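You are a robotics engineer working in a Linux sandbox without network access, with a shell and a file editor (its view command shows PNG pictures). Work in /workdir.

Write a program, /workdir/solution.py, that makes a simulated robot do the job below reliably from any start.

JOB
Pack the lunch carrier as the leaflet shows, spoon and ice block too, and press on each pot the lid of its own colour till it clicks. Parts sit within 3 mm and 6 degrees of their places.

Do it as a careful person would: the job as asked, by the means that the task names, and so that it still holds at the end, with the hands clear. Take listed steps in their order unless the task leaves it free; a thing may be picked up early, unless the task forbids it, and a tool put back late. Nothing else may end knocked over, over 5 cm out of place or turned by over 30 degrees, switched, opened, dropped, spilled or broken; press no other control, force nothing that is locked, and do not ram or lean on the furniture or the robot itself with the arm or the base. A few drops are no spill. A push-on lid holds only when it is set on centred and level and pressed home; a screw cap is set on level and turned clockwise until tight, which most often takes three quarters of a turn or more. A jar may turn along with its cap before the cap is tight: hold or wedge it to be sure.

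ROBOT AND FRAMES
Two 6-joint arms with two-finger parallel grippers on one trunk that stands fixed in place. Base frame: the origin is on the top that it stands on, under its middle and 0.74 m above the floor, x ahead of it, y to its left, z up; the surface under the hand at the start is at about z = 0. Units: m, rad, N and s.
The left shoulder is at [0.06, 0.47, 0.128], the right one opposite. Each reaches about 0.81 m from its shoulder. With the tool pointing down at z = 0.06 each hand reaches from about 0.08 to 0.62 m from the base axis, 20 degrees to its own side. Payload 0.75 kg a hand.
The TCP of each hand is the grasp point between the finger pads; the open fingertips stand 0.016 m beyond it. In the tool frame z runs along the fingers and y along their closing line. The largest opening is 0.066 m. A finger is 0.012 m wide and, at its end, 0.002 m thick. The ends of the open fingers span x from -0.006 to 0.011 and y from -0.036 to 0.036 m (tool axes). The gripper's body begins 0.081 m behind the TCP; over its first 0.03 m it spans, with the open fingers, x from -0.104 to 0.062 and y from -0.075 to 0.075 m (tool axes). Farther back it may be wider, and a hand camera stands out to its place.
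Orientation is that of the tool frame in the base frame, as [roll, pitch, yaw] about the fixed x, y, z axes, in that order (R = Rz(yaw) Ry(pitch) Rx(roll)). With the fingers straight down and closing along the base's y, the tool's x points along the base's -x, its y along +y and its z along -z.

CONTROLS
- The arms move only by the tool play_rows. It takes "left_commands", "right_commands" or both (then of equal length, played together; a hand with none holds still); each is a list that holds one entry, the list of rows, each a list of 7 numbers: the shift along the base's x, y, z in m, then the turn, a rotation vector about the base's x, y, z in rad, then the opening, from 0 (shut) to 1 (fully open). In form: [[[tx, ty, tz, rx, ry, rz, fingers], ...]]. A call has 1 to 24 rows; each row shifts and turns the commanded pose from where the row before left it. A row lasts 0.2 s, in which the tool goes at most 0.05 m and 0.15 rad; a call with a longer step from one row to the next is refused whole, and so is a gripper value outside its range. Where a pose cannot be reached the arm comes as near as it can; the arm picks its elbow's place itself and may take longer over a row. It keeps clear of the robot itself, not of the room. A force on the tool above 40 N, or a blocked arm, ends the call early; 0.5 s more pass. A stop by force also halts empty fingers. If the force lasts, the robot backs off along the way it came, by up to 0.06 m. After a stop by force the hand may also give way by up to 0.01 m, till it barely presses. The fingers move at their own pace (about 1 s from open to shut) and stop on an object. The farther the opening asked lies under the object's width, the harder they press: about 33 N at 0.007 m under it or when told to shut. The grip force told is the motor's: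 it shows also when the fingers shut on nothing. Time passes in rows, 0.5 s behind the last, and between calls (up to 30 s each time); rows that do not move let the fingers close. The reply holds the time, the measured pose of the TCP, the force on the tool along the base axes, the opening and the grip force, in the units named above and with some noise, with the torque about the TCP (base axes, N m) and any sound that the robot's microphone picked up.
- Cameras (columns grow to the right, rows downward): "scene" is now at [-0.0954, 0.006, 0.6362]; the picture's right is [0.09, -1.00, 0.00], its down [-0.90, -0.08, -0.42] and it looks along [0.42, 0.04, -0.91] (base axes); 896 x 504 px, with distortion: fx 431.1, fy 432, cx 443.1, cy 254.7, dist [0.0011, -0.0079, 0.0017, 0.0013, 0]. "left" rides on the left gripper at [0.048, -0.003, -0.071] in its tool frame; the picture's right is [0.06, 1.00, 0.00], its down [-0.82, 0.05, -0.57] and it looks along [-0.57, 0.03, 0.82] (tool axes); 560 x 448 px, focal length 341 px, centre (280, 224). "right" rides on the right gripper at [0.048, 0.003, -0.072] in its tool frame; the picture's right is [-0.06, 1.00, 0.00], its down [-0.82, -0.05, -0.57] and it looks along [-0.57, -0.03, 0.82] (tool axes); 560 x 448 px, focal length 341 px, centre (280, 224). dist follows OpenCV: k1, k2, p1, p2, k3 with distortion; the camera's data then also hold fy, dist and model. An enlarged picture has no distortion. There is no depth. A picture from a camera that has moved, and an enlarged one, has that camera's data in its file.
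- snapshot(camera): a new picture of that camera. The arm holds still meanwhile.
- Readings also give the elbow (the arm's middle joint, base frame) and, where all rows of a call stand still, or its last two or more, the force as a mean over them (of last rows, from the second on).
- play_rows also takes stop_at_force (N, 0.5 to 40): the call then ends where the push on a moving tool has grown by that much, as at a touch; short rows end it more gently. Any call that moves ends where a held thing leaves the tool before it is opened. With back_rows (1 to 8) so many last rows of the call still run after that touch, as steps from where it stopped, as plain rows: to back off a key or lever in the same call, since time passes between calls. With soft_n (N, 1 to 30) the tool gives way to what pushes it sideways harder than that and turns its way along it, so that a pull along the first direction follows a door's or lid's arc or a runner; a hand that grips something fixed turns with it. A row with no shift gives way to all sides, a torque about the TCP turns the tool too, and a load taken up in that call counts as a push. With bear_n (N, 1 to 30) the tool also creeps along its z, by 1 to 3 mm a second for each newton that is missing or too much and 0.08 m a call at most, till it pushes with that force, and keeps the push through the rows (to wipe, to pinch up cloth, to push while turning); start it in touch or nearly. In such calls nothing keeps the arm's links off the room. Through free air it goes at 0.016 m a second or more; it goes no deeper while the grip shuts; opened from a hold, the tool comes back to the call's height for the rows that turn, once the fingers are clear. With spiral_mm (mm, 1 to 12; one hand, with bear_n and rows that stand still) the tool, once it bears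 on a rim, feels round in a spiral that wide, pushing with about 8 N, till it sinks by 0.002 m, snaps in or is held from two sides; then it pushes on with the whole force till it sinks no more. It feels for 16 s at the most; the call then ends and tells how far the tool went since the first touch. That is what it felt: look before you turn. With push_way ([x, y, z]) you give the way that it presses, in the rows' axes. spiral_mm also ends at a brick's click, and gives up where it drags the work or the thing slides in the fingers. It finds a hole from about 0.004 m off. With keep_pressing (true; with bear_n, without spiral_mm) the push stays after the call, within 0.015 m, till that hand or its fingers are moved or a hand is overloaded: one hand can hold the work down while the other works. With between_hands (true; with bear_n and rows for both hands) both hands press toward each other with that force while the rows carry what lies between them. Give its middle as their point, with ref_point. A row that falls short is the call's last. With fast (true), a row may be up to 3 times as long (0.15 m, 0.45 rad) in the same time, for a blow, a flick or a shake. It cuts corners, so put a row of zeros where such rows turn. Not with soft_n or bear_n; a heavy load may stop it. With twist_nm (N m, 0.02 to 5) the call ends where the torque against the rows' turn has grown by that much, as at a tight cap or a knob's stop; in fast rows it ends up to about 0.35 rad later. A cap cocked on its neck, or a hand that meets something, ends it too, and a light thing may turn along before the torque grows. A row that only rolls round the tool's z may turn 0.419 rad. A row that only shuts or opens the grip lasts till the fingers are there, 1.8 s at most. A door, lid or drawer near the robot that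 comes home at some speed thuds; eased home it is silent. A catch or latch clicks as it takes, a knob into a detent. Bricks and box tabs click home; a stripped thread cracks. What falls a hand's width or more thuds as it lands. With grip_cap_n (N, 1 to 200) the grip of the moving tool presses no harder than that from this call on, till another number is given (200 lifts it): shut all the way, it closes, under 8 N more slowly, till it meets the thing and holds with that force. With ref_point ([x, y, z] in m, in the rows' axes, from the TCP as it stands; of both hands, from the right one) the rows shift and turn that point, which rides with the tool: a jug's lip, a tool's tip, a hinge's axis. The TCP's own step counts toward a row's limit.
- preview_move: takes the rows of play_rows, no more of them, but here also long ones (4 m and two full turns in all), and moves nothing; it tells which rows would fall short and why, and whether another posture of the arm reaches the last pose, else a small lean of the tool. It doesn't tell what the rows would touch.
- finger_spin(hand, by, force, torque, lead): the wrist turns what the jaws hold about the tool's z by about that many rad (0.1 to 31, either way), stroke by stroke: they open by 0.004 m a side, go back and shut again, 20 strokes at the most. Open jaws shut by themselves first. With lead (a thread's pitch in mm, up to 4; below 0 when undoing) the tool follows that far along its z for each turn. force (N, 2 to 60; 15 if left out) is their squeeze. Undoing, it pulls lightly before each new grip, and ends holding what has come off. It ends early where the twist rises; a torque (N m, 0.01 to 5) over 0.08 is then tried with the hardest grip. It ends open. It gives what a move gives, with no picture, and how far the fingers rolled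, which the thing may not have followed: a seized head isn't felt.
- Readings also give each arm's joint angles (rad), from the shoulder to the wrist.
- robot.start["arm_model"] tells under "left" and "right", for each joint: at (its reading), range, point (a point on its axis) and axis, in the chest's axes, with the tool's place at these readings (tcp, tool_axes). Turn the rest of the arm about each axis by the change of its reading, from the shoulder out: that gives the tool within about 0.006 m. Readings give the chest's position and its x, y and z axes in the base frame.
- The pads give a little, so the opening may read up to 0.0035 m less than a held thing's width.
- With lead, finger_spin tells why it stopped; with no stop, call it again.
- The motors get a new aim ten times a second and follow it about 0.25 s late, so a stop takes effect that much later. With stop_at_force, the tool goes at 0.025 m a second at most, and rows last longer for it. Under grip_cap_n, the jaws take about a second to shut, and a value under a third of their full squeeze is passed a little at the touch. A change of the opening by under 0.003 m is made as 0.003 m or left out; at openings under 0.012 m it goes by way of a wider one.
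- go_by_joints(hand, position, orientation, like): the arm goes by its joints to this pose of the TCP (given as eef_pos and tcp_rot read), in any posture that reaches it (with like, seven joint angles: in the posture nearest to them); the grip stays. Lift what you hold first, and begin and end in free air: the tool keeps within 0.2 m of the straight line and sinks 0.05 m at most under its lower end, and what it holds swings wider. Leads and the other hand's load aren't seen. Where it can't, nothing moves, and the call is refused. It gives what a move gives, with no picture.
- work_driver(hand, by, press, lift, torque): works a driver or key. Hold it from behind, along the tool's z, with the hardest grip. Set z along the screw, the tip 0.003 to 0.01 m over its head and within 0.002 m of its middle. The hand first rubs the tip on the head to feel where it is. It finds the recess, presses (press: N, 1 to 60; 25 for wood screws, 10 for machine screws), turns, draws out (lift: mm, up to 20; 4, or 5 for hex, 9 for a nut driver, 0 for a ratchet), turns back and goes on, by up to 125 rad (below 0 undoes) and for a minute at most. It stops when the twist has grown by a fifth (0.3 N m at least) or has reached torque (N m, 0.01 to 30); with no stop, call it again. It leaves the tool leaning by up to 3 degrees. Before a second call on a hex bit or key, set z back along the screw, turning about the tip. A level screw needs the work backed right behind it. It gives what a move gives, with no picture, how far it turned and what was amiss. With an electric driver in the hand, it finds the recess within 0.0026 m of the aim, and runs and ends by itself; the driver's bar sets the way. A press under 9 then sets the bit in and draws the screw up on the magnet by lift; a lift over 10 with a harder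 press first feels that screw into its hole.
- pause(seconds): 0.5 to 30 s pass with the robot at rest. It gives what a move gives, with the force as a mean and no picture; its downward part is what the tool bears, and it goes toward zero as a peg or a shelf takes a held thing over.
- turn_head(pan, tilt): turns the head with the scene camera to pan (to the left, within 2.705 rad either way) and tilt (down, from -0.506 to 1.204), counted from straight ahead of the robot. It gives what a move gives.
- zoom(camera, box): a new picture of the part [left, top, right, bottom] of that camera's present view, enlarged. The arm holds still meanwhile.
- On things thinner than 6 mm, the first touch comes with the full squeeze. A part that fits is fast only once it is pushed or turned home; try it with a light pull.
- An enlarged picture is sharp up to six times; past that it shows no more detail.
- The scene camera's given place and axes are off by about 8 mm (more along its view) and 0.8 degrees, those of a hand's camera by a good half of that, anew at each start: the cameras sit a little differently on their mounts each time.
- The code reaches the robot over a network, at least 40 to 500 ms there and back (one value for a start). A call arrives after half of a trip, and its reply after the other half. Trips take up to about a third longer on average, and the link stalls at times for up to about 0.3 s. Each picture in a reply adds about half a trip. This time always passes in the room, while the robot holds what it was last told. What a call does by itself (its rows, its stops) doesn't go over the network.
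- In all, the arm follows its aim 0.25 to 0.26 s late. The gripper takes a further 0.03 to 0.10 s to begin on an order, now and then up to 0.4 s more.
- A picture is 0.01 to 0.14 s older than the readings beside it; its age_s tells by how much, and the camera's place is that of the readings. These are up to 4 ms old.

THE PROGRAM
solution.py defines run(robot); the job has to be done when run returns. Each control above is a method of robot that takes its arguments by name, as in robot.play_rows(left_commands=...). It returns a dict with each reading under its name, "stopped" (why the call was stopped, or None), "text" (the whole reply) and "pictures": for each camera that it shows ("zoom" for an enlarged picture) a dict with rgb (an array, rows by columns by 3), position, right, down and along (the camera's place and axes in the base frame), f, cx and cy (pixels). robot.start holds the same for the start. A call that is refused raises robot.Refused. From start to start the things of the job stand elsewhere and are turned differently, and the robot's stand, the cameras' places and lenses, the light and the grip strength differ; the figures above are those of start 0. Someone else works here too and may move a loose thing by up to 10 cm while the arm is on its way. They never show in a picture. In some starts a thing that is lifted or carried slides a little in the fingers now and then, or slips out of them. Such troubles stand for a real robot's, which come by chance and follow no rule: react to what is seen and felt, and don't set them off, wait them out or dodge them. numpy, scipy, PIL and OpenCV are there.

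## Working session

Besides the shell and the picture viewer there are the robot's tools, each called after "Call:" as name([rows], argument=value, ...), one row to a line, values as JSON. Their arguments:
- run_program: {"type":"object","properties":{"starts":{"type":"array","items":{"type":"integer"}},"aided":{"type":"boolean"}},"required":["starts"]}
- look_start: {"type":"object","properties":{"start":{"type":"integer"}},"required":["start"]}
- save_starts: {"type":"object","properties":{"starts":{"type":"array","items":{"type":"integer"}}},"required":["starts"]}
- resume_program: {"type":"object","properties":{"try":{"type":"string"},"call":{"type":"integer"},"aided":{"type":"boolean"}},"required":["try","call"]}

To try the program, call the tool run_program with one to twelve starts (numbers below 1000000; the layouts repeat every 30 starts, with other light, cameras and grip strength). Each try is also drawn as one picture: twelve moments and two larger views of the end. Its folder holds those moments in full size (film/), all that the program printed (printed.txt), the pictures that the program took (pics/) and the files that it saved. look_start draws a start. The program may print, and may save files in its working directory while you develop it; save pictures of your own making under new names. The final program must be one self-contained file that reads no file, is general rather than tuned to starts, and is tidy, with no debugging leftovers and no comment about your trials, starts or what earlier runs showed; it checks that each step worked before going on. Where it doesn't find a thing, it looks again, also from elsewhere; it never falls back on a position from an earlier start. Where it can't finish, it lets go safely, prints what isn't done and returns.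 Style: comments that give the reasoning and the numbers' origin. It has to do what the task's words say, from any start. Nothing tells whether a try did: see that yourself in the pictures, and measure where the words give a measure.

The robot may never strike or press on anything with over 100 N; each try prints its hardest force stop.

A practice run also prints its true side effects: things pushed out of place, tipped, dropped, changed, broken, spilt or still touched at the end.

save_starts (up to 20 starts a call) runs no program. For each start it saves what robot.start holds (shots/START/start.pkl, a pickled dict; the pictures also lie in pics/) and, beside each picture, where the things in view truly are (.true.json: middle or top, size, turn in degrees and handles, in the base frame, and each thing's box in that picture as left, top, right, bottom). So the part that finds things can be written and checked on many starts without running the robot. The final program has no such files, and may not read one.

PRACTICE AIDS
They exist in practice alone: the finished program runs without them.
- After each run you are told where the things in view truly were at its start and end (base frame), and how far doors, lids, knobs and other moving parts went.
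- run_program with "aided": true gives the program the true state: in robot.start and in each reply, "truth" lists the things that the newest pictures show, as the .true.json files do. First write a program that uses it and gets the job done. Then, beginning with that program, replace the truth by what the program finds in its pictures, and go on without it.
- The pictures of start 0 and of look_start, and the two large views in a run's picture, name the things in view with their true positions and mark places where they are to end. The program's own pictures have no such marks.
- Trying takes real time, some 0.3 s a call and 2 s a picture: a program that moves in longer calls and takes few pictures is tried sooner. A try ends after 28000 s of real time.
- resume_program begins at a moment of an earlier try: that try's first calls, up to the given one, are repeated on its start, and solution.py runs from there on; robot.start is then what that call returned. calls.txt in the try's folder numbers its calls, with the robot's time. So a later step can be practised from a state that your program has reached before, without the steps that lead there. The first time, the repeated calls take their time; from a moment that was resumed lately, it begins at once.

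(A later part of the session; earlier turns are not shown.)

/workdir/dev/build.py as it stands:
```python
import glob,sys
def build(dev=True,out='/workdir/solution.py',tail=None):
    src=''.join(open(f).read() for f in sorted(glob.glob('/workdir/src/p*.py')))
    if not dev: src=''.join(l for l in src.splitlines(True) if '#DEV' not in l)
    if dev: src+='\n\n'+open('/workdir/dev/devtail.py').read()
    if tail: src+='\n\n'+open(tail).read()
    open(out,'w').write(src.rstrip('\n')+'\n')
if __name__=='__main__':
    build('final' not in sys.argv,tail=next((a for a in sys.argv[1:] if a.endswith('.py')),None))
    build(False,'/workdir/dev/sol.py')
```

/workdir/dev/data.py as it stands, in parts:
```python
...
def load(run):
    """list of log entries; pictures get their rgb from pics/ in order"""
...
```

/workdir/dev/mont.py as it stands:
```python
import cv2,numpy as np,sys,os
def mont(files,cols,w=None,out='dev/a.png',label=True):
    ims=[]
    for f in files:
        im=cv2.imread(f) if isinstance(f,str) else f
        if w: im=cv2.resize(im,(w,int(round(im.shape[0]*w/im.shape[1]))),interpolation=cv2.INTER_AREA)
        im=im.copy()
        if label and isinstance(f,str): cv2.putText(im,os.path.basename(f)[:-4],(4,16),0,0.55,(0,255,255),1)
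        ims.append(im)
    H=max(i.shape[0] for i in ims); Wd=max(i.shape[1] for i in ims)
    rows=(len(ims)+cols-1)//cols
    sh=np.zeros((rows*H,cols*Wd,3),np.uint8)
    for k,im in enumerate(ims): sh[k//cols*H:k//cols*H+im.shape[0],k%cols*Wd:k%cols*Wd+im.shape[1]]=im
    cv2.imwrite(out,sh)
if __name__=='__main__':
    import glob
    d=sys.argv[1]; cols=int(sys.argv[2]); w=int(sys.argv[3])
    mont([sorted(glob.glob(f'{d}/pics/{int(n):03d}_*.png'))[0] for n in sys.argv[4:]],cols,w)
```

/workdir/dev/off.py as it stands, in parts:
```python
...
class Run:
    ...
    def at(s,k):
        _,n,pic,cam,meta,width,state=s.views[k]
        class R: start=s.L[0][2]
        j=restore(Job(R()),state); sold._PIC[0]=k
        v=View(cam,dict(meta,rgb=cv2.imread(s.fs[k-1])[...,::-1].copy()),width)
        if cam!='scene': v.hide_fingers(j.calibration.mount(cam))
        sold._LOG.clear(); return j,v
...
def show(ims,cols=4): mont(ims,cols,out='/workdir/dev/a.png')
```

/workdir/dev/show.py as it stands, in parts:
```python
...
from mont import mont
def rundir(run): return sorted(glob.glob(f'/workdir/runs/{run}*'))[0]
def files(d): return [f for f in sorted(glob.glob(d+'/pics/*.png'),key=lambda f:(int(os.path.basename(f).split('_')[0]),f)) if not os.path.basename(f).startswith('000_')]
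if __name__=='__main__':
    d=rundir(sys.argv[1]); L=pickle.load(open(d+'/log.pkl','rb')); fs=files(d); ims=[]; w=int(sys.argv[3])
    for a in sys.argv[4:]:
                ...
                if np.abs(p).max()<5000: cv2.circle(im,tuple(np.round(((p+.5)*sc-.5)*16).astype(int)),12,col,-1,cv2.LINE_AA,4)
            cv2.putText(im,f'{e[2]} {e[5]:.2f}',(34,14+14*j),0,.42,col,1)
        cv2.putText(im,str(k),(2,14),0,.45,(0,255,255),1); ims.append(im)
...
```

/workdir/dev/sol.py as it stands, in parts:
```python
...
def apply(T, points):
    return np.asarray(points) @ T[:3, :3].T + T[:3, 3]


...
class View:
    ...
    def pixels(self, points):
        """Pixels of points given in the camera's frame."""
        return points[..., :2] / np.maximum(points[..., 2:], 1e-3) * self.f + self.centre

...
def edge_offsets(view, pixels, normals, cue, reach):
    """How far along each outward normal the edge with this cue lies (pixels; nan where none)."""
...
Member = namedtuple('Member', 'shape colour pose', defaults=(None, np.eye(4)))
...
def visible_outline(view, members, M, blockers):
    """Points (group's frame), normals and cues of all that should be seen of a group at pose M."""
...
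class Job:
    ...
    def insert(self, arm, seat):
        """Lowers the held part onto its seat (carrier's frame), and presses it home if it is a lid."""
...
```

View /workdir/dev/a.png

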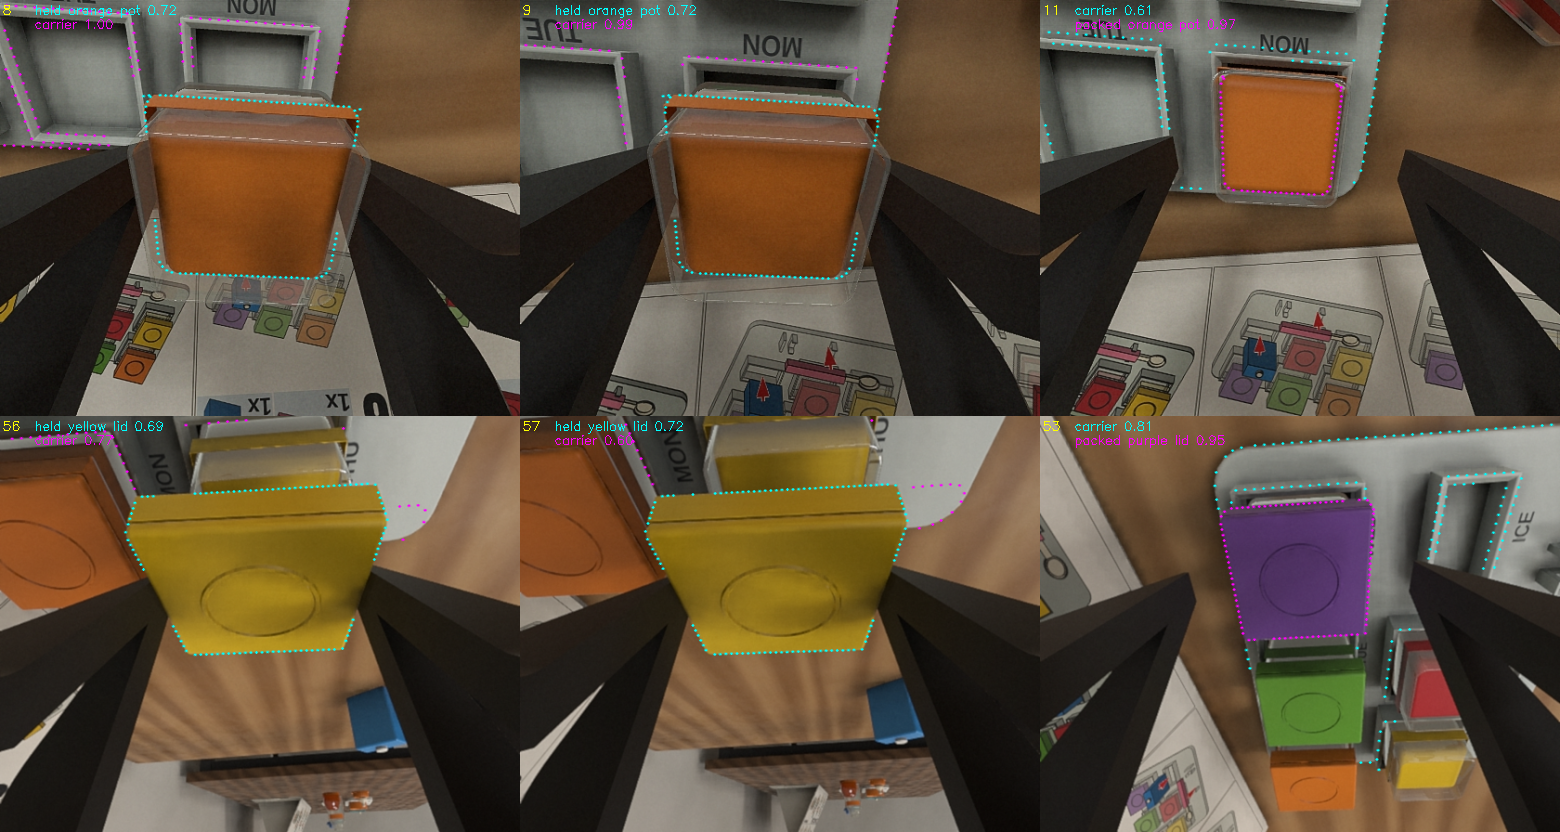

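```bash
cd /workdir; f(){ sed -n "$2p" runs/012_start$1/dev.txt | grep -v " mv \|TEXT stopped" | cut -c1-120; echo --; }; f 1 380,390; f 1 665,700; f 3 378,386; f 5 295,313; f 5 498,511; f 6 540,576; f 7 122,154; f 7 565,577
```

```text
[223] packed orange lid [ 0.8 -1.4  0.4 -3.7 -1.3  1.1]
[223] MOVE green lid right 0.22 0 [ 0.4   -0.119  0.045]
[226]   fit green lid pic51 0.77 n135 d [ 4.7 -8.2 -0.3] [-3 -1 -8]
[229]   fit green lid pic52 0.65 n149 d [0.  0.4 0.3] [-5 -2  1]
[229]   fit green lid pic52 0.65 n150 d [-1.7  1.8  0.1] [-6 -2 76]
[229] TROUBLE the green lid is not where it was
--
[365]   TRUE feeding spoon [ 426 -444   83   65    1]
[366]   TRUE feeding spoon [ 421 -292   86  149    1]
[367]   TRUE feeding spoon [ 323 -137   90 -127    1]
[368]   TRUE feeding spoon [ 270 -100   92  -99    2]
[369]   fit held pink spoon pic76 1.00 n142 d [-0.2  0.  -0.4] [ 0  8 -2]
[369]   fit carrier pic76 0.66 n85 d [-0.3  0.3  0.2] [0 0 2]
[370]   TRUE feeding spoon [273 -95  51 -99   1]
[371]   TRUE feeding spoon [273 -95  50 -99   1]
[371]   fit held pink spoon pic77 1.00 n137 d [-0.1  0.  -0.3] [ 0  4 -1]
[371]   fit carrier pic77 0.69 n85 d [-0.5 -0.2 -0.1] [1 0 1]
[372]   TRUE feeding spoon [270 -99  41 -98   1]
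[372] hover [ 0.6  0.8 -2.3  5.1 -3.4 -5.8]
[373]   TRUE feeding spoon [270 -99  25 -99   6]
[374]   TRUE feeding spoon [ 269 -100   25  -99    6]
[374] down [ 1.1  2.1 -2.9 10.  -0.6  5.3] [-0.6  0.5  0.5]
[374] down [ 1.1  2.1 -2.9 10.  -0.6  5.3] [-0.6  0.5  0.5]
[377]   fit carrier pic78 0.81 n189 d [-0.1 -0.1  0.1] [0 0 1]
[377]   fit packed pink spoon pic78 0.97 n130 d [ 3.3 -0.8  1.7] [-42 -72  -2]
[377] packed pink spoon [  3.3  -0.8   1.7 -41.8 -71.7  -2.3]
[377] TROUBLE the pink spoon does not sit in its place
[380]   fit carrier pic79 0.70 n90 d [-0.   0.3  0.3] [-1  1 -1]
[380] survey 0 True []
[380] TROUBLE no arm has room to take it there
[382]   fit carrier pic80 0.69 n88 d [-0.   0.   0.2] [-1  1  0]
[382] survey 0 True []
[382] TROUBLE no arm has room to take it there
--
[207]   fit purple lid pic48 0.72 n115 d [-1.1 -4.2  0. ] [ 0  2 10]
[210]   fit purple lid pic49 0.62 n135 d [ 1.1 -0.1  0. ] [-1  4 -6]
[210]   fit purple lid pic49 0.62 n134 d [0.2 0.1 0.1] [-1  4  4]
[210] TROUBLE the purple lid is not where it was
--
[165]   fit green lid pic39 1.00 n177 d [-7.8  1.2 -0.9] [-1  2 29]
[168]   fit green lid pic40 0.99 n228 d [-0.   0.3 -1. ] [0 0 0]
[171]   TRUE green pot lid [ 392 -249    7   41    0]
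[171] picked green lid 0.0552 [ 0.1 -0.6 -0.1  1.1  0.4  3.8]
[172]   TRUE green pot lid [ 391 -249   85   41    1]
[173]   TRUE green pot lid [367   3  91  90   1]
[174]   fit held green lid pic41 0.71 n153 d [0.9 0.  0.3] [ 0 -4  1]
[174]   fit carrier pic41 0.71 n10 d [ 0.4  0.5 -0.2] [ 2 -1  0]
[174]   fit carrier pic41 0.75 n9 d [-0.   0.6  0. ] [ 1  0 -4]
[174] TROUBLE the carrier is not where it was
[175]   TRUE green pot lid [ 324 -494  240   -6    8]
--
[277]   TRUE yellow pot lid [ 143 -162    7  -73    0]
[277] picked yellow lid 0.0552 [ 1.4 -0.2  0.   0.4 -4.1 -6.4]
[278]   TRUE yellow pot lid [ 143 -162   85  -74    0]
[279]   TRUE yellow pot lid [287  82  87 -90   1]
[280]   TRUE yellow pot lid [288  82  87 -90   1]
[280]   fit held yellow lid pic64 0.74 n155 d [-0.   2.3  0.6] [5 1 2]
[280]   fit carrier pic64 0.58 n11 d [-0.7  1.8  0.9] [ 1  1 -1]
[280]   fit carrier pic64 0.59 n10 d [-0.   1.9  0. ] [ 0  0 -5]
[280] TROUBLE the carrier is not where it was
[281]   TRUE yellow pot lid [ 326 -495  233  174   19]
--
[283]   fit pink spoon pic62 0.99 n139 d [-0.9  0.5 -0. ] [0 1 1]
[283] MOVE pink spoon left 5.8 -8 [0.429 0.029 0.018]
[290]   fit pink spoon pic63 0.88 n112 d [-1.1  0.4 -0.3] [ 0 -2 -3]
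[292]   fit pink spoon pic64 0.60 n105 d [ 0.6  0.3 -1.6] [ 0 -1  4]
[292]   fit pink spoon pic64 0.48 n75 d [ 0.3 -0.1 -1.9] [ 0 -1  5]
[292] TROUBLE the pink spoon is not where it was
[297]   fit carrier pic65 0.61 n73 d [ 0.2  0.2 -0.1] [ 1 -1 -1]
[297] survey 0 True []
[297] MOVE pink spoon left 5.8 -8 [0.429 0.029 0.018]
[301]   fit pink spoon pic66 0.87 n111 d [-1.   1.7 -0.4] [ 0 -2 -3]
[303]   fit pink spoon pic67 0.59 n103 d [ 0.3  0.2 -1.3] [ 0 -2  3]
[303]   fit pink spoon pic67 0.60 n95 d [-1.7  0.1 -0.4] [ 0  0 -1]
[303] TROUBLE the pink spoon is not where it was
[308]   fit carrier pic68 0.61 n73 d [ 0.  0. -0.] [ 1 -1 -1]
[308] survey 0 True []
[308] MOVE pink spoon left 5.8 -8 [0.43  0.029 0.018]
[312]   fit pink spoon pic69 0.87 n111 d [-1.2  1.7 -0.4] [ 0 -2 -3]
[314]   fit pink spoon pic70 0.59 n104 d [ 0.3  0.2 -1.2] [ 0 -3  2]
[314]   fit pink spoon pic70 0.67 n105 d [-1.4  0.1 -0.5] [ 0  1 -2]
[314] TROUBLE the pink spoon has moved
--
[67] down [ 0.4 -0.5  0.8 -2.5 -2.5  6.4] [-0.7  1.3 -0.4]
[67] down [ 0.4 -0.5  0.8 -2.5 -2.5  6.4] [-0.7  1.3 -0.4]
[70]   fit carrier pic20 0.89 n389 d [-0.1  0.1  0.4] [0 2 0]
[70]   fit packed purple pot pic20 0.99 n126 d [ 0.   0.1 -1.7] [-5  1 -5]
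[70] packed purple pot [ 0.   0.1 -1.7 -4.6  1.  -5. ]
[70] MOVE yellow pot left 1.58 -22 [ 0.369 -0.075  0.01 ]
[72]   fit yellow pot pic21 0.00 n0 d  
[72] TROUBLE the yellow pot is not where it was
[75]   fit carrier pic22 0.74 n154 d [0.5 0.2 0.4] [-2 -3  0]
[75] survey 0 True []
[75] MOVE yellow pot left 1.6 -22 [ 0.369 -0.075  0.01 ]
[77]   fit yellow pot pic23 0.89 n161 d [-0.2  2.3  0.9] [  0   0 -54]
[80]   fit yellow pot pic24 0.95 n236 d [ 0.6 -0.3  0.4] [ 1 -1  3]
[82]   TRUE mango pot [291 403  22   2   0]
[82] picked yellow pot 0.049 [ 0.9  1.2  2.1 -1.5 -0.   4. ]
[83]   TRUE mango pot [291 403 101   2   0]
[84]   TRUE mango pot [367 -72 100  11   2]
[85]   fit held yellow pot pic25 0.94 n271 d [-0.   0.1 -0. ] [-8  0  0]
[85]   fit carrier pic25 0.59 n23 d [-0.1 -0.3  0.3] [-2  1  1]
[85]   fit carrier pic25 0.59 n22 d [-0.4 -0.3  0.3] [-1  0 -1]
[85] TROUBLE the carrier is not where it was
[86]   TRUE mango pot [327 498 233  96  22]
--
[310] picked pink spoon 0.0129 [-0.4  1.1  1.   3.6 -0.5  1.3]
[311]   TRUE feeding spoon [117 -96  83  90   0]
[312]   TRUE feeding spoon [417  10 103 102   1]
[313]   fit held pink spoon pic72 0.96 n145 d [-0.1 -0.1  0.3] [ 0 -1  0]
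[313]   fit carrier pic72 0.60 n24 d [-0.4 -0.2  0.1] [1 1 4]
[313]   fit carrier pic72 0.48 n30 d [-4.2  0.1 -0.5] [-2 -1 -1]
[313] TROUBLE the carrier is not where it was
[314]   TRUE feeding spoon [ 353  501  253 -174    1]
--
```

```bash
cd /workdir; cat > dev/show2.py <<'EOF'
"""show2.py cols width RUN:pic,pic ... (several runs)"""
import sys,subprocess; sys.path.insert(0,'/workdir/dev')
import pickle,cv2,numpy as np
from show import rundir,files
from mont import mont
ims=[]; w=int(sys.argv[2])
for a in sys.argv[3:]:
    run,ks=a.split(':'); d=rundir(run if '_' not in run or 'start' in run else run.replace('_','_start')); L=pickle.load(open(d+'/log.pkl','rb')); fs=files(d)
    for k in map(int,ks.split(',')):
        im=cv2.imread(fs[k-1]); sc=w/im.shape[1]; im=cv2.resize(im,None,fx=sc,fy=sc,interpolation=cv2.INTER_AREA if sc<1 else cv2.INTER_CUBIC); last={}
        for e in L:
            if e[0]=='fit' and e[3]==k and (e[2] not in last or e[2]=='carrier' or e[5]>last[e[2]][5]): last[e[2]]=e
        for j,e in enumerate(last.values()):
            col=[(255,255,0),(255,0,255),(0,255,0)][j%3]
            for p in e[4][::2]:
                if np.abs(p).max()<5000: cv2.circle(im,tuple(np.round(((p+.5)*sc-.5)*16).astype(int)),12,col,-1,cv2.LINE_AA,4)
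            if j<3: cv2.putText(im,f'{e[2]} {e[5]:.2f}',(4,14+14*j),0,.42,col,1)
        cv2.putText(im,f'{run}:{k}',(2,im.shape[0]-6),0,.45,(0,255,255),1); ims.append(im)
mont(ims,int(sys.argv[1]),out='/workdir/dev/a.png')
EOF
sed -i "s#glob.glob(f'/workdir/runs/{run}\*'))\[0\]#glob.glob(f'/workdir/runs/{run}') or glob.glob(f'/workdir/runs/{run}*'))[0]#" dev/show.py; python dev/show2.py 4 420 012_1:52,78 012_3:49 012_5:41,64 012_6:64 012_7:25,72
```

```text
(no output)
```

View /workdir/dev/a.png

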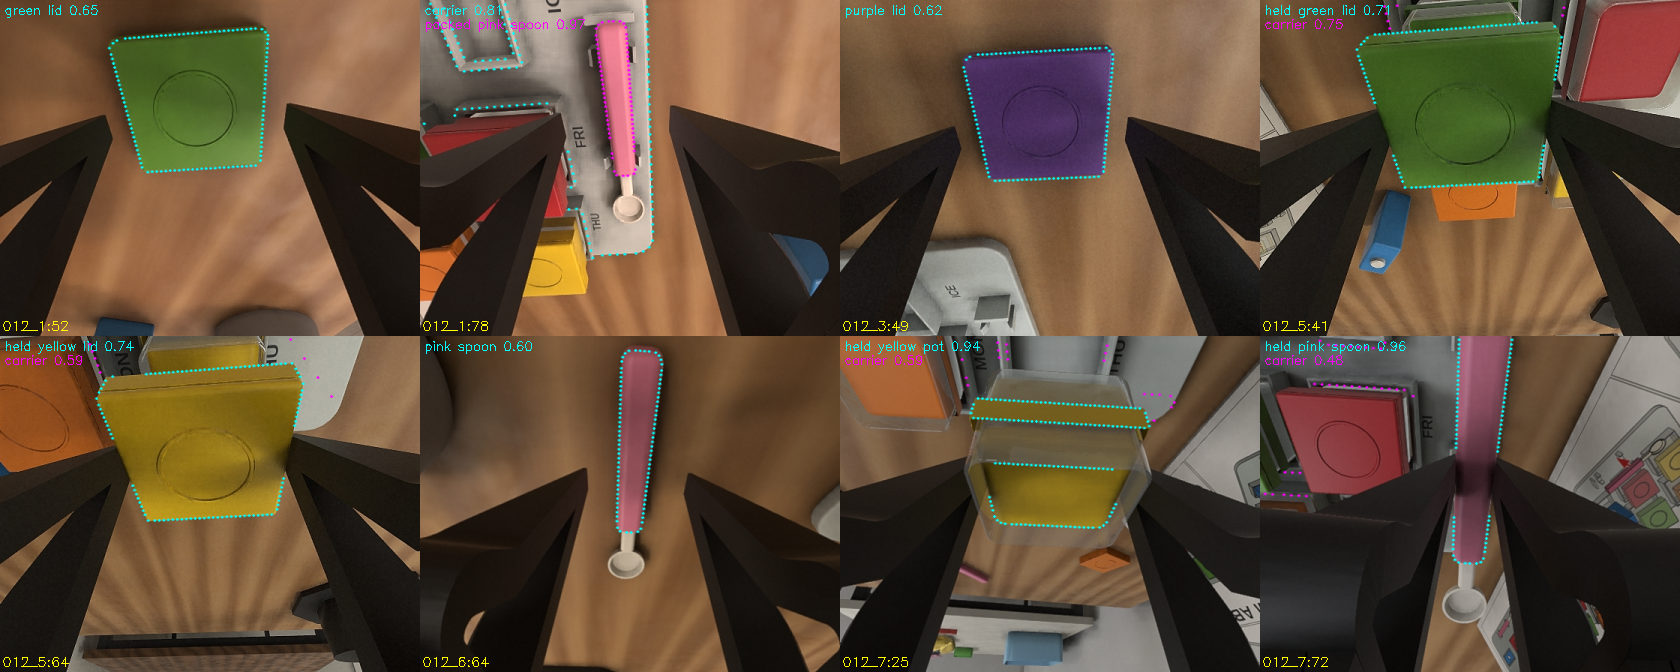

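```bash
cd /workdir; cat > /tmp/t3.py <<'EOF'
import sys; sys.path.insert(0,'/workdir/dev')
from off import *
ims=[]
for name,k in (('012_start1',52),('012_start3',49),('012_start6',64),('012_start2',8)):
    r=Run(name); j,v=r.at(k); e=[e for e in r.fits[k] if e[2]!='carrier'][0]; part=next(p for p in j.parts if e[2].endswith(str(p)))
    M=e[8] if 'held' in e[2] else e[7]
    P,n,c=visible_outline(v,[Member(part.shape,part.colour)],M,[]); px=v.pixels(apply(M,P)); o=edge_offsets(v,px,n,part.colour,4)
    x0,y0=np.maximum(px.min(0)-25,0).astype(int); x1,y1=(px.max(0)+25).astype(int); sc=min(800/(x1-x0),640/(y1-y0))
    im=cv2.resize(np.uint8(np.clip(v.rgb[y0:y1,x0:x1]*1.3,0,255))[...,::-1],None,fx=sc,fy=sc,interpolation=cv2.INTER_CUBIC); im=np.ascontiguousarray(im)
    for p,nn,oo in zip(px,n,o):
        f=lambda q:tuple(np.round(((q-[x0,y0]+.5)*sc-.5)*16).astype(int))
        cv2.circle(im,f(p),16,(255,255,0),-1,cv2.LINE_AA,4)
        if np.isfinite(oo): cv2.circle(im,f(p+nn*oo),16,(0,255,255),-1,cv2.LINE_AA,4)
    o=np.zeros((640,800,3),np.uint8); o[:im.shape[0],:im.shape[1]]=im[:640,:800]; ims.append(o)
show(ims,2)
EOF
python /tmp/t3.py
```

```text
(no output)
```

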